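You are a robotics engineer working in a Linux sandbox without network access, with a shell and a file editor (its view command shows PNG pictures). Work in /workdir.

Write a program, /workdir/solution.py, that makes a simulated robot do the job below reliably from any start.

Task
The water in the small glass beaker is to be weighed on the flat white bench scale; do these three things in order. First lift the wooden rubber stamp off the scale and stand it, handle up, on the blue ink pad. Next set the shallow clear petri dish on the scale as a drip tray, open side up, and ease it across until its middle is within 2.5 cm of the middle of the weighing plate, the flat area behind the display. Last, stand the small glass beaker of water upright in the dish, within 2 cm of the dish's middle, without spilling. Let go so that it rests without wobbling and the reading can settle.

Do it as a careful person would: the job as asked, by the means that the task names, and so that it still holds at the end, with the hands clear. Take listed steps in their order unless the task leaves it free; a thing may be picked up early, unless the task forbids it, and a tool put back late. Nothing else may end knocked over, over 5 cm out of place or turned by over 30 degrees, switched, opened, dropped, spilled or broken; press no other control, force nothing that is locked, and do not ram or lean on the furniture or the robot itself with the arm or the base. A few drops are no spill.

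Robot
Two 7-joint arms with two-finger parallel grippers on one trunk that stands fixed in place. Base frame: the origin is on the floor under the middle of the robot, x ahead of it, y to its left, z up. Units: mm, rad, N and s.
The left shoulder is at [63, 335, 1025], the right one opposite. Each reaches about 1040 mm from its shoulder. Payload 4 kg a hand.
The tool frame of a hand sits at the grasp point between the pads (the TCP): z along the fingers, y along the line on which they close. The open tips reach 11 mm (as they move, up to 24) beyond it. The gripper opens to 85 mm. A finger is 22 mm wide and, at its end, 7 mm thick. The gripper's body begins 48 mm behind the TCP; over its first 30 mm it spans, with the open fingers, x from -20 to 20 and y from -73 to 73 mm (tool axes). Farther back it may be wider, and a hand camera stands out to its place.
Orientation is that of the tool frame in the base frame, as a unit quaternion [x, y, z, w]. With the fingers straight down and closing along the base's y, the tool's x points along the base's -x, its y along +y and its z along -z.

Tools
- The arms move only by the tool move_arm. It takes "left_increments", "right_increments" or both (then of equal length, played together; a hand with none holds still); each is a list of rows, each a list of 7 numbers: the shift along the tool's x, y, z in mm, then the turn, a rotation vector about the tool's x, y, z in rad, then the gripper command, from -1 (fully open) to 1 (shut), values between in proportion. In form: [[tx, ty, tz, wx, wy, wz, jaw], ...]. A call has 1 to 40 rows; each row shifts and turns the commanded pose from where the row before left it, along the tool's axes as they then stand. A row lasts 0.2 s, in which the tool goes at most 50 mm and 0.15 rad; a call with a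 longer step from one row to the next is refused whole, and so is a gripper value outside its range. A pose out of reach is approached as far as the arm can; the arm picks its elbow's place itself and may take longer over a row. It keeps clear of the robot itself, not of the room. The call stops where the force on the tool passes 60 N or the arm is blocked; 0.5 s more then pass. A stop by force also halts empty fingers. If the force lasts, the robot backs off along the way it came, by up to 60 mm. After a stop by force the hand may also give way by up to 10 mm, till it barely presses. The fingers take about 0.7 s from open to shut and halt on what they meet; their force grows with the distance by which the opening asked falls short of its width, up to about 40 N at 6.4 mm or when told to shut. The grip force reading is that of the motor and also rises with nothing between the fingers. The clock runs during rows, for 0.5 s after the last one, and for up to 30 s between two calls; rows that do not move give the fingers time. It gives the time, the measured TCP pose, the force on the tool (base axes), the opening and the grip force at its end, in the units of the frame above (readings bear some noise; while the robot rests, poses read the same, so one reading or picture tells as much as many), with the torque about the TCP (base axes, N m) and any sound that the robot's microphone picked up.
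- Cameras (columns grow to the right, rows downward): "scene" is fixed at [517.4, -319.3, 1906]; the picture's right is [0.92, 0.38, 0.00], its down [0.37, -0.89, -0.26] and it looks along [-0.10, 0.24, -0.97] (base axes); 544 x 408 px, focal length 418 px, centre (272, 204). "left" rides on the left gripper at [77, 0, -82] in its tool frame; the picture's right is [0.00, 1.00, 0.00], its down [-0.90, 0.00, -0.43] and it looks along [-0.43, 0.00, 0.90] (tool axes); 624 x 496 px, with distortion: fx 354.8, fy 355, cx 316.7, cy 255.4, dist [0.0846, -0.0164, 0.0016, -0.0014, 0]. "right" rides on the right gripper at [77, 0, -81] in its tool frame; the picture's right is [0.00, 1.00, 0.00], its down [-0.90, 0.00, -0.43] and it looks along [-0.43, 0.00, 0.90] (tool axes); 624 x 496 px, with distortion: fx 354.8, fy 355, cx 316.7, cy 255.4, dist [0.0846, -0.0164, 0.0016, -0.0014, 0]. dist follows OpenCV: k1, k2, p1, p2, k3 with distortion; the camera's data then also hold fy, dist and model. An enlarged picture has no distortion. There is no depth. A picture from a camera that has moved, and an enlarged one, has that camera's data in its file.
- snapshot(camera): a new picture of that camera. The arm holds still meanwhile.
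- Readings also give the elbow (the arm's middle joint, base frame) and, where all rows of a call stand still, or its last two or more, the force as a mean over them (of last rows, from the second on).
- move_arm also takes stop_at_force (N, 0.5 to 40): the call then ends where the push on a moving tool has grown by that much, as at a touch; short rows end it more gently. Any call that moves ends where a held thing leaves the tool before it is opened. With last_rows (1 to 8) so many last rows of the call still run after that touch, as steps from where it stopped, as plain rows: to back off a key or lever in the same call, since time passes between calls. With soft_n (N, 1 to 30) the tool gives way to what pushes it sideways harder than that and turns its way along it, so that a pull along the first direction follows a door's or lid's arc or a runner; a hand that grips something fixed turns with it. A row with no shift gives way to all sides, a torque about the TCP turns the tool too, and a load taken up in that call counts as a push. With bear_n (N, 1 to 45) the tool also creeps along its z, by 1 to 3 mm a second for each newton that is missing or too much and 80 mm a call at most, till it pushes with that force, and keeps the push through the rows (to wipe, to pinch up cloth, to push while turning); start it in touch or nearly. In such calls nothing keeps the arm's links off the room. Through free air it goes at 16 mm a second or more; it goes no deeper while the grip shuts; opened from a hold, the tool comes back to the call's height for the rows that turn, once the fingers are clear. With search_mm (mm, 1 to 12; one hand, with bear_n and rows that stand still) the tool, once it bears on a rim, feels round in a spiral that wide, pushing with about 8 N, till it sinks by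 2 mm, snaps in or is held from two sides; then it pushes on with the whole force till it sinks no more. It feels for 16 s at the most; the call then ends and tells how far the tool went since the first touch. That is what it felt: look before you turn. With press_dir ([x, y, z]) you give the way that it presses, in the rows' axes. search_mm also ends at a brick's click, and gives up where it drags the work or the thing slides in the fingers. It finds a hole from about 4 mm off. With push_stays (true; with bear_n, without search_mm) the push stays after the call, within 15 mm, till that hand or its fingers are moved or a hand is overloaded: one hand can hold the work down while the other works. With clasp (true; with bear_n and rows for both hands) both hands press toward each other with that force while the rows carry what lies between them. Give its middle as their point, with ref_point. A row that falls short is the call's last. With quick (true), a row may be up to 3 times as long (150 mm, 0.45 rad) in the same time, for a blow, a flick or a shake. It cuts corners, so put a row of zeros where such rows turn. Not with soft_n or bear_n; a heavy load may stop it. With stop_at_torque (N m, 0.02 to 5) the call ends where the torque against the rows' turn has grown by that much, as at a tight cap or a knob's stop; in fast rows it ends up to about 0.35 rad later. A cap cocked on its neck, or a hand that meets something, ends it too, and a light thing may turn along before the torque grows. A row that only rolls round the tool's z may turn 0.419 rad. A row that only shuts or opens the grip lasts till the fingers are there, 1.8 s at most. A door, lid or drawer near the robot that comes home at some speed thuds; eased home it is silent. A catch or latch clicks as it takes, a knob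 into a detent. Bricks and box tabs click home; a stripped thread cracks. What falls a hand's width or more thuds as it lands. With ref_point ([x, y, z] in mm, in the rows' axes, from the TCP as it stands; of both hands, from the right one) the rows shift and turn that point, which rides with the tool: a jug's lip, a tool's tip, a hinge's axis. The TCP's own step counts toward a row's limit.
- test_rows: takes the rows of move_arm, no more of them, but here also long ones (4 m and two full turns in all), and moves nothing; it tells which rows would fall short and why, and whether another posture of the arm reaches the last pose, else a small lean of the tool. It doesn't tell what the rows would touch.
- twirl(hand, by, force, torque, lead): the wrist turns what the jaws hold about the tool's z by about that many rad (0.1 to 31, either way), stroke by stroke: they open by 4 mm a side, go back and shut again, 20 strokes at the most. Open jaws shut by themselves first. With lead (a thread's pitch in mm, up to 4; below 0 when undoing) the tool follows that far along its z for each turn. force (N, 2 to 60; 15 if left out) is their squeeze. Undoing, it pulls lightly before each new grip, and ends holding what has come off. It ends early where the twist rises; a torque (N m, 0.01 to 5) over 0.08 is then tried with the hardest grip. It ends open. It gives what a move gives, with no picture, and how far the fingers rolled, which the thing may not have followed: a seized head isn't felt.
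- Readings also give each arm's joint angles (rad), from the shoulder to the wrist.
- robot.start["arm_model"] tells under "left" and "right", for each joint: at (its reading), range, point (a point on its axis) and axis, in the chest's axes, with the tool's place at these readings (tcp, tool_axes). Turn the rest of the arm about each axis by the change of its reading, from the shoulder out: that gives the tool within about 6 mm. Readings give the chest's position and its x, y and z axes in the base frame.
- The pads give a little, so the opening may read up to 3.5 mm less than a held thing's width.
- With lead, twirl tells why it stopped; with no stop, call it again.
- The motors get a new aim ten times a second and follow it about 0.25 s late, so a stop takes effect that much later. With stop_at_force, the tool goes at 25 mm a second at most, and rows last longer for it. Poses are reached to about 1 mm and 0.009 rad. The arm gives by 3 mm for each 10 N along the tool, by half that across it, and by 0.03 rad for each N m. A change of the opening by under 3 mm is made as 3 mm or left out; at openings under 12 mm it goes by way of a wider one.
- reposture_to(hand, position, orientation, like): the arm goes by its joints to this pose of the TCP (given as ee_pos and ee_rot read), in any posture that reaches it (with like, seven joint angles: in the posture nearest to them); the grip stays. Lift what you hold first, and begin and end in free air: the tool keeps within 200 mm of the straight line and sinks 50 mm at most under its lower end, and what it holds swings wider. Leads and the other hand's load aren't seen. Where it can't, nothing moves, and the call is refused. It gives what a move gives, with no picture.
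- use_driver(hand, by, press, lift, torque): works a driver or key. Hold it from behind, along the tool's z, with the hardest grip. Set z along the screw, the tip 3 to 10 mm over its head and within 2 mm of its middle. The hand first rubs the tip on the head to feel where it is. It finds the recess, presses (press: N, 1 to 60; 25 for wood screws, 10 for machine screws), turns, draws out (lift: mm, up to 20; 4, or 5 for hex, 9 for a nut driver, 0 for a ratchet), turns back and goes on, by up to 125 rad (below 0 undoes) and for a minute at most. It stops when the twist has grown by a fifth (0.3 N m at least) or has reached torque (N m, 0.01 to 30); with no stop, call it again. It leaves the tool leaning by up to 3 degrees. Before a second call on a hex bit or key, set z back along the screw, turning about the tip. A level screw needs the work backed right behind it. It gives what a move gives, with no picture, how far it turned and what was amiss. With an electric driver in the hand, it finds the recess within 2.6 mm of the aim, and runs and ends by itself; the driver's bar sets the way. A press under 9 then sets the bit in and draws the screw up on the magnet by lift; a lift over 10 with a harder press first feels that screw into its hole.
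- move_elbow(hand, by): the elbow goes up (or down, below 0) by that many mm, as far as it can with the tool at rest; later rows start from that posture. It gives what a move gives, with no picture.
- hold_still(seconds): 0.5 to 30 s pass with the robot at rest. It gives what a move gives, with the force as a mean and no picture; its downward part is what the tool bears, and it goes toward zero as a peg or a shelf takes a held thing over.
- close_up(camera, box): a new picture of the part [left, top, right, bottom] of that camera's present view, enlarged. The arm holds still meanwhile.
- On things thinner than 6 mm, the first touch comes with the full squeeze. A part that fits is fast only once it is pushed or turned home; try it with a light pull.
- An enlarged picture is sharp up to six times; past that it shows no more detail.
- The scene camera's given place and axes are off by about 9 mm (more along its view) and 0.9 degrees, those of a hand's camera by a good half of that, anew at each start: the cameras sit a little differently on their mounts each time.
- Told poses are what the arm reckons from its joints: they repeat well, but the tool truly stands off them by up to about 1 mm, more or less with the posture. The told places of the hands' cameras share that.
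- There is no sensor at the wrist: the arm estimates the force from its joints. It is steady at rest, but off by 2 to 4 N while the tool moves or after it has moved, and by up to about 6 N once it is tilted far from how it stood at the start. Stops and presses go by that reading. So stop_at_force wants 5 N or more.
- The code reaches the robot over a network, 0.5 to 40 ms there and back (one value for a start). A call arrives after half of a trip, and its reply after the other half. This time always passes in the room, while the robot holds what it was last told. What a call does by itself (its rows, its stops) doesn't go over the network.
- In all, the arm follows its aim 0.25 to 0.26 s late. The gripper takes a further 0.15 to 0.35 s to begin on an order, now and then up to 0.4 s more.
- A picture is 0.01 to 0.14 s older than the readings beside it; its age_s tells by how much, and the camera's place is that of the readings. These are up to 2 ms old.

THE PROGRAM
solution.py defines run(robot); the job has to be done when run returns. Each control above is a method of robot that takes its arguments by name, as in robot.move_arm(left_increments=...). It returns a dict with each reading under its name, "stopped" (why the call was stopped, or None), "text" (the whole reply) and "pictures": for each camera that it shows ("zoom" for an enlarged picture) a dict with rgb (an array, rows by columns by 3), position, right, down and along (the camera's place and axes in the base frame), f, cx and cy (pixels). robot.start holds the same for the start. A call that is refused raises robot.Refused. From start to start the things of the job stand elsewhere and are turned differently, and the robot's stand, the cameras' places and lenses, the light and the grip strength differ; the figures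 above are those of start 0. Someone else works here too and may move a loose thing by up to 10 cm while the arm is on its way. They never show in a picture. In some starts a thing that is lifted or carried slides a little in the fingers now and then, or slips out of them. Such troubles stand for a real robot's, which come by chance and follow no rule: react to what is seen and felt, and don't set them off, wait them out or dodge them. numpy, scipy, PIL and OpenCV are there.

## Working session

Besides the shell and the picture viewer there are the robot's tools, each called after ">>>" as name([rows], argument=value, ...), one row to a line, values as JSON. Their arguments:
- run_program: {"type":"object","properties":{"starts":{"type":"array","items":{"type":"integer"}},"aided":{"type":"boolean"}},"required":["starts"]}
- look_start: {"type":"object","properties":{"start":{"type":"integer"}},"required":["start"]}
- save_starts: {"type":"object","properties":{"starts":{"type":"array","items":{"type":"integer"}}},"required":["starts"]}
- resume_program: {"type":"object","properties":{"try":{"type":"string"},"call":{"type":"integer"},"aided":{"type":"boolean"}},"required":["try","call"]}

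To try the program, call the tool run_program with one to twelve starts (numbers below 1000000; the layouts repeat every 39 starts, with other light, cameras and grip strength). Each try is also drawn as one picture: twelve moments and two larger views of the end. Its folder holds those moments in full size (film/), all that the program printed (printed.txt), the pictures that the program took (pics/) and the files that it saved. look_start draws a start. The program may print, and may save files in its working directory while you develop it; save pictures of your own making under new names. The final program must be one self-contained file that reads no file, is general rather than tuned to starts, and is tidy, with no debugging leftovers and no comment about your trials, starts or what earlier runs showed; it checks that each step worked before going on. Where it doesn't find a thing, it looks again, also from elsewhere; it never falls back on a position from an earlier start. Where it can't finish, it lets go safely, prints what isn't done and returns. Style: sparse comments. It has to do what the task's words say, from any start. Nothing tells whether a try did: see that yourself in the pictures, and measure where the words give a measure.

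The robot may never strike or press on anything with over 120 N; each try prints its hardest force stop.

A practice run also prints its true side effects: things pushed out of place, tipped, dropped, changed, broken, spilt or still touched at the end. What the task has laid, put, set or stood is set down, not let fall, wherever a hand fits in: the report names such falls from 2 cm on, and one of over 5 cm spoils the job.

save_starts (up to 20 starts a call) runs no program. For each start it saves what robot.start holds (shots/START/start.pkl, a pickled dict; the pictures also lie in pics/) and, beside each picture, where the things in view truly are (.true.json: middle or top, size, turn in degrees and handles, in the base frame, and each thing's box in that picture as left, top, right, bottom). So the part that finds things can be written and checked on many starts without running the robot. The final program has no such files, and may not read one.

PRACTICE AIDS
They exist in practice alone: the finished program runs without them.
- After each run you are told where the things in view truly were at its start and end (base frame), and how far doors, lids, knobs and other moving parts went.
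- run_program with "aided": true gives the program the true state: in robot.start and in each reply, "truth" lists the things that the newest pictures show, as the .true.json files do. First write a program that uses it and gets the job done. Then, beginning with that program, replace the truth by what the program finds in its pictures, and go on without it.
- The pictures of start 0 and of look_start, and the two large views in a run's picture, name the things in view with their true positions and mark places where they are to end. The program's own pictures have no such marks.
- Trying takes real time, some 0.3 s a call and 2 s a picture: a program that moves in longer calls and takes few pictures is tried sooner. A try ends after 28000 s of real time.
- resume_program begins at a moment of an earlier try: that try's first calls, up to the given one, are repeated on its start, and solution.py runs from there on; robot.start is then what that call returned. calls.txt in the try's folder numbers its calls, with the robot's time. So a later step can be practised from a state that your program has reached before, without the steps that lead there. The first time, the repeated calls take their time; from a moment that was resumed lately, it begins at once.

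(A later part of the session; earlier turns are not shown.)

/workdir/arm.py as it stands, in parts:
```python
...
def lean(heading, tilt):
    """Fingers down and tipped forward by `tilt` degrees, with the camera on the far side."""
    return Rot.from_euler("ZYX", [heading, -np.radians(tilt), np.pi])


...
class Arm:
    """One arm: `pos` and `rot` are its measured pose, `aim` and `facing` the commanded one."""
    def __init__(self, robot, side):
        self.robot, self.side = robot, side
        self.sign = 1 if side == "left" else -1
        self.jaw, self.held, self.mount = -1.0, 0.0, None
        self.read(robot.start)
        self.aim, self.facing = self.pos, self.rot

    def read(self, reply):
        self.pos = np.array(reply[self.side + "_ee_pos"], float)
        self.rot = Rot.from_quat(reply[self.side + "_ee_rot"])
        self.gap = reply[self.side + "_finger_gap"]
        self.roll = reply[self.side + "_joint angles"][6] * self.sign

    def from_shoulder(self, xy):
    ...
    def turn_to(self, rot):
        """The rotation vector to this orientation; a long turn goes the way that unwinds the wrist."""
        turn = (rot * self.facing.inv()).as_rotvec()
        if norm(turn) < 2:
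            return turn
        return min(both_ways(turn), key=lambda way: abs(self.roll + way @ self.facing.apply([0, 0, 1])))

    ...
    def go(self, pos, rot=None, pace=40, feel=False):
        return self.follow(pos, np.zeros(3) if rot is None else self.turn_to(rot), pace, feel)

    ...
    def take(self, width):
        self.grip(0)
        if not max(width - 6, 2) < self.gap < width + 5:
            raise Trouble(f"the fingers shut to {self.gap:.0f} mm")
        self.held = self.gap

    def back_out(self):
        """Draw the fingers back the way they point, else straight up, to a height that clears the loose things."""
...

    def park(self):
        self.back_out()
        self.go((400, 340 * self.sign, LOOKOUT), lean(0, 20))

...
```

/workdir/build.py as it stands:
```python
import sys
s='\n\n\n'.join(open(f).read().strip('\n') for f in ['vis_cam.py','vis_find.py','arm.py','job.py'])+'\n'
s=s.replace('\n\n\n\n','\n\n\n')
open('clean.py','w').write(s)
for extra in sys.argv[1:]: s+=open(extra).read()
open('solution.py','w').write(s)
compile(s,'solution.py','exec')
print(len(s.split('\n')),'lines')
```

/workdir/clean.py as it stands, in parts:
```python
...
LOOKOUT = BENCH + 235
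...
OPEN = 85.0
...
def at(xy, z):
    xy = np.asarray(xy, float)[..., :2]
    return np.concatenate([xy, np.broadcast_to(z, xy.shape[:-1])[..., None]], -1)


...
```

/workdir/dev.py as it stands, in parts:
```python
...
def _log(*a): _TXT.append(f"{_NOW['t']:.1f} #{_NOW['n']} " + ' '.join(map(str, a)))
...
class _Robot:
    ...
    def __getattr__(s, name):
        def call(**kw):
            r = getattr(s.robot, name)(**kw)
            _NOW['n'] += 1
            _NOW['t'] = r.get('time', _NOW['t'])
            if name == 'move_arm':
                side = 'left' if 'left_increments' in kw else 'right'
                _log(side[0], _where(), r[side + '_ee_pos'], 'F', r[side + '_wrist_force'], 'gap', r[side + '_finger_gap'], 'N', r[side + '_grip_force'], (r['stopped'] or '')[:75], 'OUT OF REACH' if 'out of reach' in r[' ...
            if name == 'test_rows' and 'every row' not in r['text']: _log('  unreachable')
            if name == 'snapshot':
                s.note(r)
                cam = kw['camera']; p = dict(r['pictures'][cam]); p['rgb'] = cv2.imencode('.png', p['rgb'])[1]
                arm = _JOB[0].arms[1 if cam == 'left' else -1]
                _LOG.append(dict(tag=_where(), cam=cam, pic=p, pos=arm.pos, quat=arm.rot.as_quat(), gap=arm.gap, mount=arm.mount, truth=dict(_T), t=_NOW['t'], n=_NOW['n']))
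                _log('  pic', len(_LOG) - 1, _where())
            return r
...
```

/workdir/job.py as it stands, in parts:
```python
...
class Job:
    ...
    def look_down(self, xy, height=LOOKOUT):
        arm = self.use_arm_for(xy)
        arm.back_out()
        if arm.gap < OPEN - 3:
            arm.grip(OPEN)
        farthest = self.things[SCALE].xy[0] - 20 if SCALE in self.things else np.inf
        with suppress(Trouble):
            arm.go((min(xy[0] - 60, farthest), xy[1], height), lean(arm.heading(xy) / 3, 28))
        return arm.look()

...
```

>>> resume_program(try="022_start226", call=124)

```text
start 226: the program ran to its end; ended at 294 s after 2 calls; force stops 0; side effects: stamp tipped; picture: runs/024_start226/film.png
truly, at the start (base frame, mm): rubber stamp middle [645.0, -24.0, 966.0], turned 66.0 degrees; ink pad middle [596.0, -389.0, 916.0], turned -116.0 degrees; petri dish middle [554.0, 177.0, 917.0], turned -57.0 degrees; bench scale pan top [638.0, -50.0, 928.0], turned -90.0 degrees; small beaker middle [692.0, 119.0, 947.0], turned 129.0 degrees; bench scale tare button middle [534.0, -105.0, 929.0], slid to -0.0 (shut 0.0, open 2.0); bench scale middle [620.0, -50.0, 919.0], turned -90.0 degrees
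truly, at the end (base frame, mm): rubber stamp middle [639.0, -278.0, 925.0], turned 80.0 degrees; ink pad middle [596.0, -389.0, 916.0], turned -116.0 degrees; petri dish middle [554.0, 177.0, 917.0], turned -57.0 degrees; bench scale pan top [638.0, -50.0, 928.0], turned -90.0 degrees; small beaker middle [692.0, 119.0, 947.0], turned 129.0 degrees; long wing bolt middle [806.0, -314.0, 965.0], turned 78.0 degrees; long wing bolt middle [806.0, -370.0, 965.0], turned 152.0 degrees; long wing bolt middle [805.0, -248.0, 965.0], turned 4.0 degrees; long wing bolt middle [805.0, -187.0, 965.0], turned -70.0 degrees; long wing bolt middle [864.0, -311.0, 965.0], turned 115.0 degrees; long bolt tray middle [835.0, -280.0, 918.0], turned -90.0 degrees; long wing bolt middle [864.0, -372.0, 965.0], turned -171.0 degrees; long wing bolt middle [865.0, -251.0, 965.0], turned 41.0 degrees; bench scale tare button middle [534.0, -105.0, 929.0], slid to -0.0 (shut 0.0, open 2.0); long wing bolt middle [865.0, -184.0, 965.0], turned -33.0 degrees; soil core middle [812.0, -502.0, 939.0], turned -105.0 degrees
truly, parts that move: bench scale tare button slides from 0 (shut) to 2 (open) mm: -0 at the start, -0 to -0 on the way, -0 at the end
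[2.47, -0.78, 2.229, 1.047, -3.056, -1.436, -3.065] [635.5, -318.0, 1055.6] [0.965, 0.058, 0.055, -0.249] [299.0, -500.3, 1327.1]
right hand would fall short: row 2 (row 2: joint 5, 7 at its end (1 is at the shoulder); short by 1.0 mm and 0.489 rad; another posture of the arm reaches the last pose)
every row is in reach
```

```bash
cd /workdir && python - <<'E'
s=open('arm.py').read()
s=s.replace('''        self.jaw, self.held, self.mount = -1.0, 0.0, None
''','''        self.jaw, self.held = -1.0, 0.0
        self.mount = self.parked = None
''')
s=s.replace('''        self.roll = reply[self.side + "_joint angles"][6] * self.sign
''','''        self.joints = np.array(reply[self.side + "_joint angles"])
''')
s=s.replace("key=lambda way: abs(self.roll + way @","key=lambda way: abs(self.joints[6] * self.sign + way @")
s=s.replace("< self.gap < width + 5:","< self.gap < 1.1 * width + 4.5:")
s=s.replace('''    def park(self):
        self.back_out()
''','''    def unwind(self):
        """Back out; where long turns have wound the arm up, go to the parking posture by the joints."""
        self.back_out()
        if self.parked and abs(self.joints - self.parked["like"]).max() > 2.2:
            with suppress(Trouble):
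                self.go(at(self.aim, LOOKOUT + 40))
            with suppress(self.robot.Refused):
                self.read(self.robot.reposture_to(hand=self.side, **self.parked))
                self.aim, self.facing = self.pos, self.rot

    def park(self):
        self.unwind()
''')
s=s.rstrip('\n')+'''
        self.parked = {"position": self.pos.tolist(), "orientation": self.rot.as_quat().tolist(), "like": self.joints.tolist()}
'''
open('arm.py','w').write(s)
s=open('job.py').read()
s=s.replace('''        arm.back_out()
        if arm.gap < OPEN - 3:''','''        arm.unwind()
        if arm.gap < OPEN - 3:''')
open('job.py','w').write(s)
s=open('dev.py').read()
s=s.replace("            if name == 'test_rows'","            if name == 'reposture_to': _log('REPOSTURE', r[kw['hand'] + '_ee_pos'], r[kw['hand'] + '_joint angles'], r['stopped'])\n            if name == 'test_rows'")
s=s.replace("'N', r[side + '_grip_force'],","'N', r[side + '_grip_force'], np.array(r[side + '_joint angles']),")
open('dev.py','w').write(s)
E
cat > inj_t.py <<'E'


def run(robot):
    arm = Arm(robot, 'right')
    arm.parked = dict(position=[400, -340, LOOKOUT], orientation=lean(0, 20).as_quat().tolist(), like=[0.0, 0.0, 0.0, 1.4, 0.0, 1.4, -0.5])
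    print(arm.joints, arm.pos)
    arm.unwind()
    print(arm.joints, arm.pos, robot.hold_still(seconds=0.5)['time'])
E
python build.py inj_t.py
```

```text
947 lines
```

>>> resume_program(try="022_start224", call=97)

```text
start 224: the program ran to its end; ended at 221 s after 3 calls; force stops 0; side effects: none; picture: runs/025_start224/film.png
truly, at the start (base frame, mm): rubber stamp middle [632.0, -11.0, 966.0], turned 59.0 degrees; ink pad middle [583.0, -396.0, 916.0], turned 166.0 degrees; petri dish middle [505.0, 213.0, 917.0], turned 132.0 degrees; bench scale pan top [588.0, 0.0, 928.0], turned -90.0 degrees; small beaker middle [667.0, 154.0, 947.0], turned -6.0 degrees; bench scale tare button middle [484.0, -55.0, 929.0], slid to -0.0 (shut 0.0, open 2.0); bench scale middle [570.0, 0.0, 919.0], turned -90.0 degrees; sieve lid middle [630.0, 444.0, 972.0], turned -90.0 degrees; test sieve middle [630.0, 444.0, 944.0], turned -122.0 degrees; sieve pan middle [630.0, 444.0, 920.0], turned -90.0 degrees; long wing bolt middle [755.0, -137.0, 965.0], turned -70.0 degrees; long wing bolt middle [755.0, -198.0, 965.0], turned 4.0 degrees
truly, at the end (base frame, mm): rubber stamp middle [585.0, -400.0, 960.0], turned -62.0 degrees; ink pad middle [583.0, -396.0, 916.0], turned 166.0 degrees; petri dish middle [505.0, 213.0, 917.0], turned 132.0 degrees; bench scale pan top [588.0, 0.0, 928.0], turned -90.0 degrees; small beaker middle [667.0, 154.0, 947.0], turned -6.0 degrees; sieve lid middle [630.0, 444.0, 972.0], turned -90.0 degrees; test sieve middle [630.0, 444.0, 944.0], turned -122.0 degrees; sieve pan middle [630.0, 444.0, 920.0], turned -90.0 degrees; bench scale tare button middle [484.0, -55.0, 929.0], slid to -0.0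 (shut 0.0, open 2.0); long wing bolt middle [756.0, -320.0, 965.0], turned 152.0 degrees; long wing bolt middle [756.0, -264.0, 965.0], turned 78.0 degrees; long wing bolt middle [755.0, -198.0, 965.0], turned 4.0 degrees; bench scale middle [570.0, 0.0, 919.0], turned -90.0 degrees; long wing bolt middle [755.0, -137.0, 965.0], turned -70.0 degrees
truly, parts that move: bench scale tare button slides from 0 (shut) to 2 (open) mm: -0 at the start, -0 to -0 on the way, -0 at the end
[-1.171  0.12  -1.052  1.744 -3.074 -0.845 -3.053] [ 522.2 -403.2 1099.8]
[ 0.351 -0.213  0.298  1.778  0.08   1.216 -0.063] [ 399.8 -339.3 1144.6] 220.8
```

>>> resume_program(try="022_start226", call=124)

```text
start 226: the program ran to its end; ended at 306 s after 3 calls; force stops 0; side effects: stamp tipped; picture: runs/026_start226/film.png
truly, at the start (base frame, mm): rubber stamp middle [645.0, -24.0, 966.0], turned 66.0 degrees; ink pad middle [596.0, -389.0, 916.0], turned -116.0 degrees; petri dish middle [554.0, 177.0, 917.0], turned -57.0 degrees; bench scale pan top [638.0, -50.0, 928.0], turned -90.0 degrees; small beaker middle [692.0, 119.0, 947.0], turned 129.0 degrees; bench scale tare button middle [534.0, -105.0, 929.0], slid to -0.0 (shut 0.0, open 2.0); bench scale middle [620.0, -50.0, 919.0], turned -90.0 degrees
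truly, at the end (base frame, mm): rubber stamp middle [639.0, -278.0, 925.0], turned 80.0 degrees; ink pad middle [596.0, -389.0, 916.0], turned -116.0 degrees; petri dish middle [554.0, 177.0, 917.0], turned -57.0 degrees; bench scale pan top [638.0, -50.0, 928.0], turned -90.0 degrees; small beaker middle [692.0, 119.0, 947.0], turned 129.0 degrees; sieve lid middle [680.0, 394.0, 972.0], turned -90.0 degrees; bench scale tare button middle [534.0, -105.0, 929.0], slid to -0.0 (shut 0.0, open 2.0); test sieve middle [680.0, 394.0, 944.0], turned -122.0 degrees; sieve pan middle [680.0, 394.0, 920.0], turned -90.0 degrees; bench scale middle [620.0, -50.0, 919.0], turned -90.0 degrees; long wing bolt middle [806.0, -314.0, 965.0], turned 78.0 degrees; long wing bolt middle [806.0, -370.0, 965.0], turned 152.0 degrees
truly, parts that move: bench scale tare button slides from 0 (shut) to 2 (open) mm: -0 at the start, -0 to -0 on the way, -0 at the end
[ 2.47  -0.78   2.229  1.047 -3.056 -1.436 -3.065] [ 635.5 -318.  1055.6]
[ 0.377 -0.216  0.321  1.782  0.087  1.215 -0.072] [ 399.8 -340.2 1144.8] 306.3
```

```bash
cd /workdir && python build.py dev.py inj_fling.py
```

```text
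1046 lines
```

>>> run_program(starts=[228,229,230,231,232,233], aided=true)

```text
start 228: the program ran to its end; ended at 859 s after 357 calls; force stops 0; side effects: none; picture: runs/027_start228/film.png
truly, at the start (base frame, mm): rubber stamp middle [575.0, 45.0, 966.0], turned 132.0 degrees; ink pad middle [633.0, -213.0, 916.0], turned 85.0 degrees; petri dish middle [577.0, 223.0, 917.0], turned 79.0 degrees; bench scale pan top [638.0, 0.0, 928.0], turned -90.0 degrees; small beaker middle [705.0, 148.0, 947.0], turned -104.0 degrees; bench scale tare button middle [534.0, -55.0, 929.0], slid to -0.0 (shut 0.0, open 2.0); bench scale middle [620.0, 0.0, 919.0], turned -90.0 degrees; sieve lid middle [680.0, 444.0, 972.0], turned -90.0 degrees; test sieve middle [680.0, 444.0, 944.0], turned -122.0 degrees; sieve pan middle [680.0, 444.0, 920.0], turned -90.0 degrees
truly, at the end (base frame, mm): rubber stamp middle [633.0, -215.0, 960.0], turned 57.0 degrees; ink pad middle [632.0, -217.0, 916.0], turned 85.0 degrees; petri dish middle [577.0, 223.0, 917.0], turned 79.0 degrees; bench scale pan top [638.0, 0.0, 928.0], turned -90.0 degrees; small beaker middle [705.0, 148.0, 947.0], turned -104.0 degrees; bench scale tare button middle [534.0, -55.0, 929.0], slid to -0.0 (shut 0.0, open 2.0); long wing bolt middle [805.0, -198.0, 965.0], turned 4.0 degrees; long wing bolt middle [806.0, -264.0, 965.0], turned 78.0 degrees; long wing bolt middle [805.0, -137.0, 965.0], turned -70.0 degrees; long wing bolt middle [806.0, -320.0, 965.0], turned 152.0 degrees; bench scale middle [620.0, 0.0, 919.0], turned -90.0 degrees; long wing bolt middle [865.0, -201.0, 965.0], turned 41.0 degrees; long wing bolt middle [864.0, -261.0, 965.0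], turned 115.0 degrees; long bolt tray middle [835.0, -230.0, 918.0], turned -90.0 degrees; long wing bolt middle [865.0, -134.0, 965.0], turned -33.0 degrees; long wing bolt middle [864.0, -322.0, 965.0], turned -171.0 degrees
truly, parts that move: bench scale tare button slides from 0 (shut) to 2 (open) mm: -0 at the start, -0 to -0 on the way, -0 at the end
79s let fall at [591.2 -65.7] toward 30
80s trouble: the right hand did not get there: out of reach @ _go/_fling/back_out/follow
81s trouble: the right hand did not get there: out of reach @ _go/_fling/back_out/follow
86s lies [585.0, -64.0, 943.0] 130.0 90
187s SET [ 2.  2. 44.] 0
214s let fall at [ 603.7 -124.7] toward 9
216s trouble: the right hand did not get there: out of reach @ _go/_fling/back_out/follow
216s trouble: the right hand did not get there: out of reach @ _go/_fling/back_out/follow
234s lies [633.0, -128.0, 933.0] 177.0 108
262s trouble: the right hand did not get there: out of reach @ /close_in/locate/look_down/unwind/follow
316s trouble: the thing slipped out of the fingers @ _go/move_stamp/carry/follow
352s trouble: the thing slipped out of the fingers @ _go/move_stamp/carry/follow
386s trouble: the thing slipped out of the fingers @ _go/move_stamp/carry/follow
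421s trouble: the thing slipped out of the fingers @ _go/move_stamp/carry/follow
518s SET [ 0.  2. 44.] 0
546s let fall at [585.4 -41.7] toward 39
547s trouble: the right hand did not get there: out of reach @ _go/_fling/back_out/follow
548s trouble: the right hand did not get there: out of reach @ _go/_fling/back_out/follow
565s lies [596.0, -29.0, 951.0] -144.0 108
588s trouble: the right hand did not get there: out of reach @ /close_in/locate/look_down/unwind/follow
675s trouble: the thing slipped out of the fingers @ _go/move_stamp/carry/follow
838s trouble: the thing slipped out of the fingers @ _go/move_stamp/carry/follow
859s SET [ 1.  2. 44.] 0

start 229: the program ran to its end; ended at 357 s after 165 calls; force stops 0; side effects: none; picture: runs/027_start229/film.png
truly, at the start (base frame, mm): rubber stamp middle [576.0, -29.0, 966.0], turned -25.0 degrees; ink pad middle [607.0, -272.0, 916.0], turned -46.0 degrees; petri dish middle [588.0, 205.0, 917.0], turned -21.0 degrees; bench scale pan top [638.0, 0.0, 928.0], turned -90.0 degrees; small beaker middle [712.0, 148.0, 947.0], turned -127.0 degrees; bench scale tare button middle [534.0, -55.0, 929.0], slid to -0.0 (shut 0.0, open 2.0); bench scale middle [620.0, 0.0, 919.0], turned -90.0 degrees
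truly, at the end (base frame, mm): rubber stamp middle [609.0, -273.0, 960.0], turned -46.0 degrees; ink pad middle [607.0, -272.0, 916.0], turned -46.0 degrees; petri dish middle [588.0, 205.0, 917.0], turned -21.0 degrees; bench scale pan top [638.0, 0.0, 928.0], turned -90.0 degrees; small beaker middle [712.0, 148.0, 947.0], turned -127.0 degrees; bench scale tare button middle [534.0, -55.0, 929.0], slid to -0.0 (shut 0.0, open 2.0); long wing bolt middle [806.0, -264.0, 965.0], turned 78.0 degrees; long wing bolt middle [806.0, -320.0, 965.0], turned 152.0 degrees; long wing bolt middle [805.0, -198.0, 965.0], turned 4.0 degrees; long wing bolt middle [805.0, -137.0, 965.0], turned -70.0 degrees; bench scale middle [620.0, 0.0, 919.0], turned -90.0 degrees; long wing bolt middle [864.0, -261.0, 965.0], turned 115.0 degrees; long bolt tray middle [835.0, -230.0, 918.0], turned -90.0 degrees; sieve lid middle [680.0, 444.0, 972.0], turned -90.0 degrees; long wing bolt middle [865.0, -201.0, 965.0], turned 41.0 degrees; soil core middle [812.0, -452.0, 939.0], turned -105.0 degrees
truly, parts that move: bench scale tare button slides from 0 (shut) to 2 (open) mm: -0 at the start, -0 to -0 on the way, -0 at the end
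88s let fall at [ 591.7 -210. ] toward -38
105s lies [595.0, -191.0, 948.0] 162.0 0
130s SET [ 1. -1. 44.] 0
154s let fall at [ 585.1 -160.6] toward -3
159s lies [608.0, -175.0, 933.0] -16.0 108
300s SET [ 3. -1. 44.] 0
324s let fall at [ 593.9 -230.5] toward -3
329s lies [558.0, -194.0, 948.0] -97.0 0
357s SET [ 2. -1. 44.] 0

start 230: the program ran to its end; ended at 815 s after 359 calls; force stops 0; side effects: stamp tipped; picture: runs/027_start230/film.png
truly, at the start (base frame, mm): rubber stamp middle [640.0, 19.0, 966.0], turned -171.0 degrees; ink pad middle [548.0, -415.0, 916.0], turned -101.0 degrees; petri dish middle [505.0, 222.0, 917.0], turned 18.0 degrees; bench scale pan top [588.0, 0.0, 928.0], turned -90.0 degrees; small beaker middle [627.0, 238.0, 947.0], turned -58.0 degrees; bench scale tare button middle [484.0, -55.0, 929.0], slid to -0.0 (shut 0.0, open 2.0); bench scale middle [570.0, 0.0, 919.0], turned -90.0 degrees; long wing bolt middle [755.0, -137.0, 965.0], turned -70.0 degrees; long wing bolt middle [755.0, -198.0, 965.0], turned 4.0 degrees; sieve lid middle [630.0, 444.0, 972.0], turned -90.0 degrees; long wing bolt middle [756.0, -264.0, 965.0], turned 78.0 degrees; test sieve middle [630.0, 444.0, 944.0], turned -122.0 degrees; sieve pan middle [630.0, 444.0, 920.0], turned -90.0 degrees; long wing bolt middle [756.0, -320.0, 965.0], turned 152.0 degrees; long wing bolt middle [815.0, -134.0, 965.0], turned -33.0 degrees; long wing bolt middle [815.0, -201.0, 965.0], turned 41.0 degrees
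truly, at the end (base frame, mm): rubber stamp middle [561.0, -291.0, 925.0], turned -85.0 degrees; ink pad middle [547.0, -417.0, 916.0], turned -102.0 degrees; petri dish middle [505.0, 222.0, 917.0], turned 18.0 degrees; bench scale pan top [588.0, 0.0, 928.0], turned -90.0 degrees; small beaker middle [627.0, 238.0, 947.0], turned -58.0 degrees; long wing bolt middle [756.0, -264.0, 965.0], turned 78.0 degrees; long wing bolt middle [756.0, -320.0, 965.0], turned 152.0 degrees; bench scale tare button middle [484.0, -55.0, 929.0], slid to -0.0 (shut 0.0, open 2.0); long wing bolt middle [755.0, -198.0, 965.0], turned 4.0 degrees; sieve lid middle [630.0, 444.0, 972.0], turned -90.0 degrees; long wing bolt middle [755.0, -137.0, 965.0], turned -70.0 degrees; test sieve middle [630.0, 444.0, 944.0], turned -122.0 degrees; sieve pan middle [630.0, 444.0, 920.0], turned -90.0 degrees; long bolt tray middle [785.0, -230.0, 918.0], turned -90.0 degrees; soil core middle [762.0, -452.0, 939.0], turned -105.0 degrees; bench scale middle [570.0, 0.0, 919.0], turned -90.0 degrees
truly, parts that move: bench scale tare button slides from 0 (shut) to 2 (open) mm: -0 at the start, -0 to -0 on the way, -0 at the end
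87s let fall at [ 574.3 -250.6] toward 24
90s trouble: the right hand did not get there: out of reach @ mp_is_set/locate/look_down/unwind/follow
105s lies [522.0, -253.0, 948.0] 107.0 0
129s SET [ 1.  3. 44.] 0
148s trouble: the thing slipped out of the fingers @ _go/_fling/carry/follow
161s lies [546.0, -329.0, 956.0] 62.0 27
215s trouble: the fingers shut to 0 mm @ _go/move_stamp/grasp/take
288s trouble: the thing slipped out of the fingers @ _go/move_stamp/carry/follow
306s SET [ 6. 11. 44.] 0
330s let fall at [ 577.6 -237.6] toward 15
336s lies [579.0, -264.0, 925.0] -81.0 89
366s trouble: the thing slipped out of the fingers @ _go/move_stamp/carry/follow
366s trouble: the right hand did not get there: stopped in row 3 (right hand): the held thing left the tool; the commanded pose is now the measured one @ _go/let_go/back_out/follow
438s trouble: the thing slipped out of the fingers @ ove_stamp/put_down/set_down/lower/follow
472s trouble: the thing slipped out of the fingers @ _go/move_stamp/carry/follow
525s trouble: the right hand did not get there: out of reach @ ve_stamp/put_down/let_go/back_out/follow
526s trouble: the right hand did not get there: out of reach @ ve_stamp/put_down/let_go/back_out/follow
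573s trouble: the thing slipped out of the fingers @ _go/move_stamp/carry/follow
681s trouble: the right hand did not get there: out of reach @ _go/move_stamp/carry/follow
683s trouble: the right hand did not get there: out of reach @ _go/let_go/set_down/lower/follow
726s trouble: the right hand did not get there: out of reach @ ve_stamp/put_down/let_go/back_out/follow
728s trouble: the right hand did not get there: out of reach @ ve_stamp/put_down/let_go/back_out/follow
772s trouble: the thing slipped out of the fingers @ _go/move_stamp/carry/follow
815s trouble: the thing slipped out of the fingers @ _go
815s FAILED the thing slipped out of the fingers [561.0, -291.0, 925.0] -85.0 89

start 231: the program ran to its end; ended at 565 s after 251 calls; force stops 0; side effects: none; picture: runs/027_start231/film.png
truly, at the start (base frame, mm): rubber stamp middle [607.0, 35.0, 966.0], turned -147.0 degrees; ink pad middle [647.0, -191.0, 916.0], turned 115.0 degrees; petri dish middle [581.0, 162.0, 917.0], turned 115.0 degrees; bench scale pan top [638.0, 0.0, 928.0], turned -90.0 degrees; small beaker middle [685.0, 248.0, 947.0], turned -101.0 degrees; bench scale tare button middle [534.0, -55.0, 929.0], slid to -0.0 (shut 0.0, open 2.0); bench scale middle [620.0, 0.0, 919.0], turned -90.0 degrees; sieve lid middle [680.0, 444.0, 972.0], turned -90.0 degrees; test sieve middle [680.0, 444.0, 944.0], turned -122.0 degrees; sieve pan middle [680.0, 444.0, 920.0], turned -90.0 degrees
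truly, at the end (base frame, mm): rubber stamp middle [651.0, -191.0, 960.0], turned 103.0 degrees; ink pad middle [647.0, -191.0, 916.0], turned 115.0 degrees; petri dish middle [581.0, 162.0, 917.0], turned 115.0 degrees; bench scale pan top [638.0, 0.0, 928.0], turned -90.0 degrees; small beaker middle [685.0, 248.0, 947.0], turned -101.0 degrees; bench scale tare button middle [534.0, -55.0, 929.0], slid to -0.0 (shut 0.0, open 2.0); long wing bolt middle [805.0, -197.0, 965.0], turned 4.0 degrees; long wing bolt middle [805.0, -137.0, 965.0], turned -70.0 degrees; long wing bolt middle [806.0, -264.0, 965.0], turned 78.0 degrees; bench scale middle [620.0, 0.0, 919.0], turned -90.0 degrees; long wing bolt middle [806.0, -320.0, 965.0], turned 152.0 degrees; long wing bolt middle [865.0, -201.0, 965.0], turned 41.0 degrees; long bolt tray middle [835.0, -230.0, 918.0], turned -90.0 degrees; long wing bolt middle [864.0, -261.0, 965.0], turned 115.0 degrees; long wing bolt middle [864.0, -322.0, 965.0], turned -171.0 degrees; sieve lid middle [680.0, 444.0, 972.0], turned -90.0 degrees
truly, parts that move: bench scale tare button slides from 0 (shut) to 2 (open) mm: -0 at the start, -0 to -0 on the way, -0 at the end
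82s trouble: the right hand did not get there: out of reach @ _go/_fling/follow
92s trouble: the right hand did not get there: out of reach @ _go/let_go/back_out/follow
93s trouble: the right hand did not get there: out of reach @ _go/let_go/back_out/follow
98s lies [623.0, -10.0, 951.0] 7.0 108
140s trouble: the right hand did not get there: out of reach @ mp_is_set/locate/look_down/unwind/follow
207s SET [ 3.  1. 44.] 0
230s trouble: the right hand did not get there: out of reach @ _go/_fling/follow
242s trouble: the right hand did not get there: out of reach @ _go/let_go/back_out/follow
242s trouble: the right hand did not get there: out of reach @ _go/let_go/back_out/follow
247s lies [589.0, -50.0, 943.0] 103.0 89
308s trouble: the right hand did not get there: out of reach @ mp_is_set/locate/look_down/unwind/follow
372s SET [ 0.  2. 44.] 0
400s let fall at [ 633.5 -158.4] toward 31
401s trouble: the right hand did not get there: out of reach @ _go/_fling/back_out/follow
402s trouble: the right hand did not get there: out of reach @ _go/_fling/back_out/follow
407s lies [603.0, -178.0, 939.0] -166.0 95
471s trouble: the right hand did not get there: out of reach @ mp_is_set/locate/look_down/unwind/follow
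565s SET [ 4.  0. 44.] 0

start 232: the program ran to its end; ended at 811 s after 324 calls; force stops 0; side effects: none; picture: runs/027_start232/film.png
truly, at the start (base frame, mm): rubber stamp middle [568.0, 8.0, 966.0], turned -51.0 degrees; ink pad middle [511.0, -368.0, 916.0], turned -101.0 degrees; petri dish middle [520.0, 190.0, 917.0], turned -90.0 degrees; bench scale pan top [588.0, 0.0, 928.0], turned -90.0 degrees; small beaker middle [638.0, 236.0, 947.0], turned -55.0 degrees; bench scale tare button middle [484.0, -55.0, 929.0], slid to -0.0 (shut 0.0, open 2.0); bench scale middle [570.0, 0.0, 919.0], turned -90.0 degrees; sieve lid middle [630.0, 444.0, 972.0], turned -90.0 degrees; test sieve middle [630.0, 444.0, 944.0], turned -122.0 degrees; sieve pan middle [630.0, 444.0, 920.0], turned -90.0 degrees; long wing bolt middle [755.0, -137.0, 965.0], turned -70.0 degrees; long wing bolt middle [755.0, -198.0, 965.0], turned 4.0 degrees
truly, at the end (base frame, mm): rubber stamp middle [529.0, -301.0, 956.0], turned 59.0 degrees; ink pad middle [510.0, -369.0, 916.0], turned -101.0 degrees; petri dish middle [520.0, 190.0, 917.0], turned -90.0 degrees; bench scale pan top [588.0, 0.0, 928.0], turned -90.0 degrees; small beaker middle [638.0, 236.0, 947.0], turned -55.0 degrees; sieve lid middle [630.0, 444.0, 972.0], turned -90.0 degrees; bench scale tare button middle [484.0, -55.0, 929.0], slid to -0.0 (shut 0.0, open 2.0); test sieve middle [630.0, 444.0, 944.0], turned -122.0 degrees; sieve pan middle [630.0, 444.0, 920.0], turned -90.0 degrees; long wing bolt middle [755.0, -137.0, 965.0], turned -70.0 degrees; bench scale middle [570.0, 0.0, 919.0], turned -90.0 degrees; long bolt tray middle [785.0, -230.0, 918.0],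 turned -90.0 degrees; core tray middle [800.0, -530.0, 918.0], turned -90.0 degrees
truly, parts that move: bench scale tare button slides from 0 (shut) to 2 (open) mm: -0 at the start, -0 to -0 on the way, -0 at the end
87s let fall at [ 523.4 -232.9] toward -26
92s lies [548.0, -228.0, 933.0] 167.0 108
221s SET [ 5.  2. 44.] 0
242s let fall at [ 513.9 -332.9] toward -36
248s lies [519.0, -322.0, 935.0] 34.0 85
350s trouble: the right hand did not get there: out of reach @ _go/move_stamp/carry/follow
419s trouble: the fingers shut to 0 mm @ _go/move_stamp/grasp/take
476s trouble: the fingers shut to 0 mm @ _go/move_stamp/grasp/take
531s trouble: the fingers shut to 0 mm @ _go/move_stamp/grasp/take
586s trouble: the fingers shut to 0 mm @ _go/move_stamp/grasp/take
640s trouble: the fingers shut to 0 mm @ _go/move_stamp/grasp/take
694s trouble: the fingers shut to 0 mm @ _go/move_stamp/grasp/take
748s trouble: the fingers shut to 0 mm @ _go/move_stamp/grasp/take
802s trouble: the fingers shut to 0 mm @ _go/move_stamp/grasp/take
811s trouble: the fingers shut to 0 mm @ _go
811s FAILED the fingers shut to 0 mm [529.0, -301.0, 956.0] 59.0 16

start 233: the program ran to its end; ended at 473 s after 201 calls; force stops 0; side effects: none; picture: runs/027_start233/film.png
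truly, at the start (base frame, mm): rubber stamp middle [601.0, -27.0, 966.0], turned 138.0 degrees; ink pad middle [641.0, -374.0, 916.0], turned 42.0 degrees; petri dish middle [559.0, 97.0, 917.0], turned 173.0 degrees; bench scale pan top [638.0, -50.0, 928.0], turned -90.0 degrees; small beaker middle [602.0, 199.0, 947.0], turned -105.0 degrees; bench scale tare button middle [534.0, -105.0, 929.0], slid to -0.0 (shut 0.0, open 2.0); bench scale middle [620.0, -50.0, 919.0], turned -90.0 degrees; sieve lid middle [680.0, 394.0, 972.0], turned -90.0 degrees; test sieve middle [680.0, 394.0, 944.0], turned -122.0 degrees; sieve pan middle [680.0, 394.0, 920.0], turned -90.0 degrees
truly, at the end (base frame, mm): rubber stamp middle [642.0, -374.0, 960.0], turned -128.0 degrees; ink pad middle [641.0, -374.0, 916.0], turned 42.0 degrees; petri dish middle [559.0, 97.0, 917.0], turned 173.0 degrees; bench scale pan top [638.0, -50.0, 928.0], turned -90.0 degrees; small beaker middle [602.0, 199.0, 947.0], turned -105.0 degrees; long wing bolt middle [806.0, -370.0, 965.0], turned 152.0 degrees; long wing bolt middle [806.0, -314.0, 965.0], turned 78.0 degrees; long wing bolt middle [805.0, -247.0, 965.0], turned 4.0 degrees; soil core middle [812.0, -502.0, 939.0], turned -105.0 degrees; long wing bolt middle [864.0, -372.0, 965.0], turned -171.0 degrees; long wing bolt middle [864.0, -311.0, 965.0], turned 115.0 degrees; long wing bolt middle [805.0, -187.0, 965.0], turned -70.0 degrees; bench scale tare button middle [534.0, -105.0, 929.0], slid to -0.0 (shut 0.0, open 2.0); long bolt tray middle [835.0, -280.0, 918.0], turned -90.0 degrees; sieve lid middle [680.0, 394.0, 972.0], turned -90.0 degrees; long wing bolt middle [865.0, -251.0, 965.0], turned 41.0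 degrees
truly, parts that move: bench scale tare button slides from 0 (shut) to 2 (open) mm: -0 at the start, -0 to -0 on the way, -0 at the end
86s let fall at [ 618.9 -267. ] toward -30
92s lies [609.0, -255.0, 925.0] 51.0 89
181s SET [ 0.  2. 44.] 0
207s trouble: the right hand did not get there: out of reach @ _go/_fling/follow
221s trouble: the right hand did not get there: out of reach @ _go/let_go/back_out/follow
222s trouble: the right hand did not get there: out of reach @ _go/let_go/back_out/follow
226s lies [609.0, -338.0, 939.0] -179.0 95
283s trouble: the right hand did not get there: out of reach @ mp_is_set/locate/look_down/unwind/follow
347s SET [ 1. -1. 44.] 0
375s let fall at [ 603.4 -120.3] toward 21
376s trouble: the right hand did not get there: out of reach @ _go/_fling/back_out/follow
377s trouble: the right hand did not get there: out of reach @ _go/_fling/back_out/follow
381s lies [598.0, -210.0, 925.0] -165.0 89
473s SET [ 1.  0. 44.] 0
```

```bash
cd /workdir && f(){ awk -v a=$2 -v b=$3 '$1+0>=a && $1+0<=b' runs/027_start$1/log.txt | grep -v "  pic " | sed 's/_go\///; s/ F \[[^]]*\]//; s/move_stamp\///' | cut -c1-175; echo; }; f 232 318 422; f 230 655 690
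```

```text
326.2 #137 r close_in/grip [478.2, -232.8, 1100.0] gap 78.0 N 0.1 [-1.5 -0.4 -1.2  1.8 -0.6  1.   0.5]  
327.8 #138 r close_in/go/follow [425.1, -259.4, 1049.6] gap 78.0 N 0.0 [-0.7 -0.3 -0.5  2.4 -1.2  0.4  1.3]  
327.8 #139     match fallen [ 537.2 -232.2] yaw 13 foot 910 score 0.87 err [-0.8 -1.2] ok
333.6 #140 r close_in/go/follow [517.9, -238.0, 963.1] gap 78.0 N 0.0 [-2.  -0.5 -1.7  2.4 -2.   0.7  2. ]  
333.6 #141     match fallen [ 538.2 -231.6] yaw 13 foot 910 score 0.87 err [ 0.2 -0.6] ok
336.4 #142 r close_in/go/follow [518.5, -236.6, 963.5] gap 78.0 N 0.0 [-2.  -0.5 -1.7  2.4 -2.   0.7  2. ]  
336.4 #143     match fallen [ 538.  -231.9] yaw 13 foot 910 score 0.87 err [ 0.  -0.9] ok
341.2 #144 r grasp/go/follow [551.2, -229.8, 932.9] gap 78.0 N 0.1 [-2.1 -0.7 -1.8  2.3 -2.1  0.9  2. ]  
343.1 #145 r grasp/take/grip [551.0, -229.7, 933.1] gap 61.9 N 22.2 [-2.1 -0.7 -1.8  2.3 -2.1  0.9  2. ]  
344.4 #146 r carry/go/follow [551.1, -229.6, 948.7] gap 61.9 N 21.4 [-2.1 -0.6 -1.8  2.3 -2.   0.8  1.9]  
350.0 #147 r carry/follow [515.3, -322.9, 978.6] gap 61.9 N 21.0 [-3.  -0.1 -2.9  2.3 -0.6  0.1  3. ]  OUT OF REACH
350.0 #147 !! trouble: the right hand did not get there: out of reach @ carry/follow
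354.6 #148 r let_go/set_down/lower/go/follow [516.1, -321.0, 958.1] gap 61.9 N 21.3 [-3.  -0.1 -3.   2.3 -0.7  0.1  3.1] stopped in row 21 (right hand): the force on the tool 
355.4 #149 r let_go/set_down/lower/go/follow [515.5, -321.9, 958.3] gap 61.9 N 21.7 [-3.  -0.1 -3.   2.3 -0.7  0.1  3.1]  
356.5 #150 r let_go/set_down/lower/go/follow [515.3, -322.5, 958.0] gap 61.9 N 21.9 [-3.  -0.1 -3.   2.3 -0.7  0.1  3.1] stopped in row 3 (right hand): the force on the tool c
358.1 #151 r let_go/grip [515.9, -321.5, 958.1] gap 85.2 N 0.0 [-3.  -0.1 -3.   2.3 -0.7  0.1  3. ]  
360.3 #152 r let_go/back_out/go/follow [452.8, -320.8, 1040.5] gap 85.2 N 0.0 [-2.5  0.2 -2.6  2.2  0.3  0.4  2.1]  
366.0 #153 r stamp_is_set/locate/look_down/go/follow [464.6, -322.6, 1099.9] gap 85.2 N 0.0 [-2.5  0.1 -2.5  1.9  0.1  0.9 -0.1]  
366.0 #154       > stamp [529.0, -301.0, 956.0] 59.0 16
366.0 #154     match end1 [ 527.5 -309.3] yaw 231 foot 922 score 0.75 err [-1.5 -8.3] ok
366.0 #155     plan stamp [ 514.9 -324.8  973. ] [-129.1    0. ] goal [ 538.9 -231.6] turn [-27.2  44.2 134.1] 0
372.2 #156 r close_in/grip [464.4, -322.7, 1100.0] gap 66.0 N 0.1 [-2.5  0.1 -2.5  1.9  0.1  0.9 -0. ]  
377.8 #157 r close_in/go/follow [515.7, -323.9, 1050.0] gap 66.0 N 0.1 [-2.6 -0.5 -2.3  1.4 -0.3  1.5 -1.9]  
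377.8 #158     match stamp [ 539.3 -290.1] yaw 62 foot 910 score 0.56 err [10.3 10.9] NO
381.4 #159 r close_in/locate/look_down/unwind/go/follow [516.2, -324.7, 1185.5] gap 66.0 N 0.1 [-2.7 -0.5 -2.3  0.9 -0.4  1.9 -2. ]  
388.9 #160 REPOSTURE [400.9, -339.2, 1145.1] [-1.117, -0.276, -0.745, 1.749, -0.318, 1.274, 0.408] None
390.2 #161 r close_in/locate/look_down/grip [400.9, -339.2, 1145.1] gap 85.2 N 0.2 [-1.1 -0.3 -0.7  1.7 -0.3  1.3  0.4]  
391.6 #162 r close_in/locate/look_down/go/follow [467.3, -309.8, 1100.5] gap 85.2 N 0.1 [-1.1 -0.2 -1.   1.9 -0.3  0.9  0.3]  
391.6 #163     match end1 [ 527.5 -309.6] yaw 229 foot 922 score 0.78 err [-1.5 -8.6] ok
391.6 #164     plan stamp [ 514.4 -324.7  973. ] [-131.    0.] goal [ 538.9 -231.6] turn [-26.6  45.  135.9] 0
399.1 #165 r close_in/grip [467.3, -309.5, 1100.1] gap 66.0 N 0.1 [-1.1 -0.2 -1.   1.9 -0.3  0.9  0.3]  
404.6 #166 r close_in/go/follow [515.0, -325.2, 1050.5] gap 66.0 N 0.1 [-2.4 -0.8 -1.6  1.4 -0.8  1.7 -1.6]  
404.6 #167     match stamp [ 538.4 -293.2] yaw 61 foot 910 score 0.56 err [9.4 7.8] NO
408.4 #168 r close_in/go/follow [514.2, -325.5, 1017.8] gap 66.0 N 0.1 [-2.4 -0.8 -1.6  1.5 -0.8  1.6 -1.6]  
408.4 #169     match stamp [ 540.1 -289.9] yaw 61 foot 910 score 0.54 err [11.1 11.1] NO
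411.7 #170 r close_in/go/follow [514.4, -325.8, 1018.3] gap 66.0 N 0.1 [-2.4 -0.8 -1.6  1.5 -0.8  1.6 -1.6]  
411.7 #171     match stamp [ 540.3 -288.9] yaw 61 foot 910 score 0.54 err [11.3 12.1] NO
417.4 #172 r grasp/go/follow [514.1, -325.2, 973.1] gap 66.0 N 0.0 [-2.4 -0.8 -1.6  1.6 -0.8  1.5 -1.5]  
419.3 #173 r grasp/take/grip [514.1, -325.2, 973.2] gap 0.0 N 15.0 [-2.4 -0.8 -1.6  1.6 -0.8  1.5 -1.5]  
419.3 #173 !! trouble: the fingers shut to 0 mm @ grasp/take
421.0 #174 r let_go/back_out/go/follow [513.8, -325.3, 1040.4] gap 0.0 N 14.9 [-2.4 -0.8 -1.6  1.4 -0.8  1.7 -1.6]  

657.1 #289 r close_in/grip [501.4, -292.3, 1100.4] gap 78.5 N 0.0 [-1.7 -0.4 -1.3  1.8 -0.7  1.   0.6]  
658.6 #290 r close_in/go/follow [448.2, -302.2, 1050.5] gap 78.5 N 0.0 [-0.9 -0.3 -0.7  2.4 -1.2  0.4  1.3]  
658.6 #291     match fallen [ 564.8 -290.9] yaw 5 foot 910 score 0.81 err [-0.2 -0.9] ok
664.4 #292 r close_in/go/follow [545.1, -293.3, 963.1] gap 78.5 N 0.0 [-2.1 -0.6 -1.7  2.3 -1.9  0.8  1.8]  
664.4 #293     match fallen [ 566.  -290.9] yaw 5 foot 910 score 0.82 err [ 1.  -0.9] ok
667.2 #294 r close_in/go/follow [545.9, -293.3, 963.6] gap 78.5 N 0.1 [-2.1 -0.6 -1.7  2.3 -1.9  0.8  1.8]  
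667.2 #295     match fallen [ 565.6 -290.3] yaw 5 foot 910 score 0.82 err [ 0.6 -0.3] ok
671.7 #296 r grasp/go/follow [579.4, -289.7, 933.5] gap 78.5 N 0.1 [-2.2 -0.8 -1.8  2.3 -2.   0.9  1.8]  
673.6 #297 r grasp/take/grip [579.4, -289.7, 933.5] gap 61.9 N 26.5 [-2.2 -0.8 -1.8  2.3 -2.   0.9  1.8]  
674.9 #298 r carry/go/follow [579.3, -289.4, 948.3] gap 61.9 N 26.1 [-2.2 -0.7 -1.8  2.3 -2.   0.8  1.8]  
680.9 #299 r carry/follow [550.4, -369.1, 979.5] gap 61.9 N 27.1 [-3.1 -0.2 -2.9  2.2 -0.7  0.2  3. ]  OUT OF REACH
680.9 #299 !! trouble: the right hand did not get there: out of reach @ carry/follow
683.2 #300 r let_go/set_down/lower/go/follow [550.4, -367.8, 969.4] gap 61.9 N 27.0 [-3.1 -0.2 -2.9  2.2 -0.8  0.1  3.1]  OUT OF REACH
683.2 #300 !! trouble: the right hand did not get there: out of reach @ let_go/set_down/lower/follow
684.7 #301 r let_go/grip [550.5, -367.8, 969.4] gap 84.8 N 0.0 [-3.1 -0.2 -2.9  2.2 -0.8  0.1  3.1]  
686.6 #302 r let_go/back_out/go/follow [494.9, -363.1, 1040.3] gap 84.8 N 0.1 [-2.5  0.1 -2.4  2.2  0.   0.4  2.3]  
```

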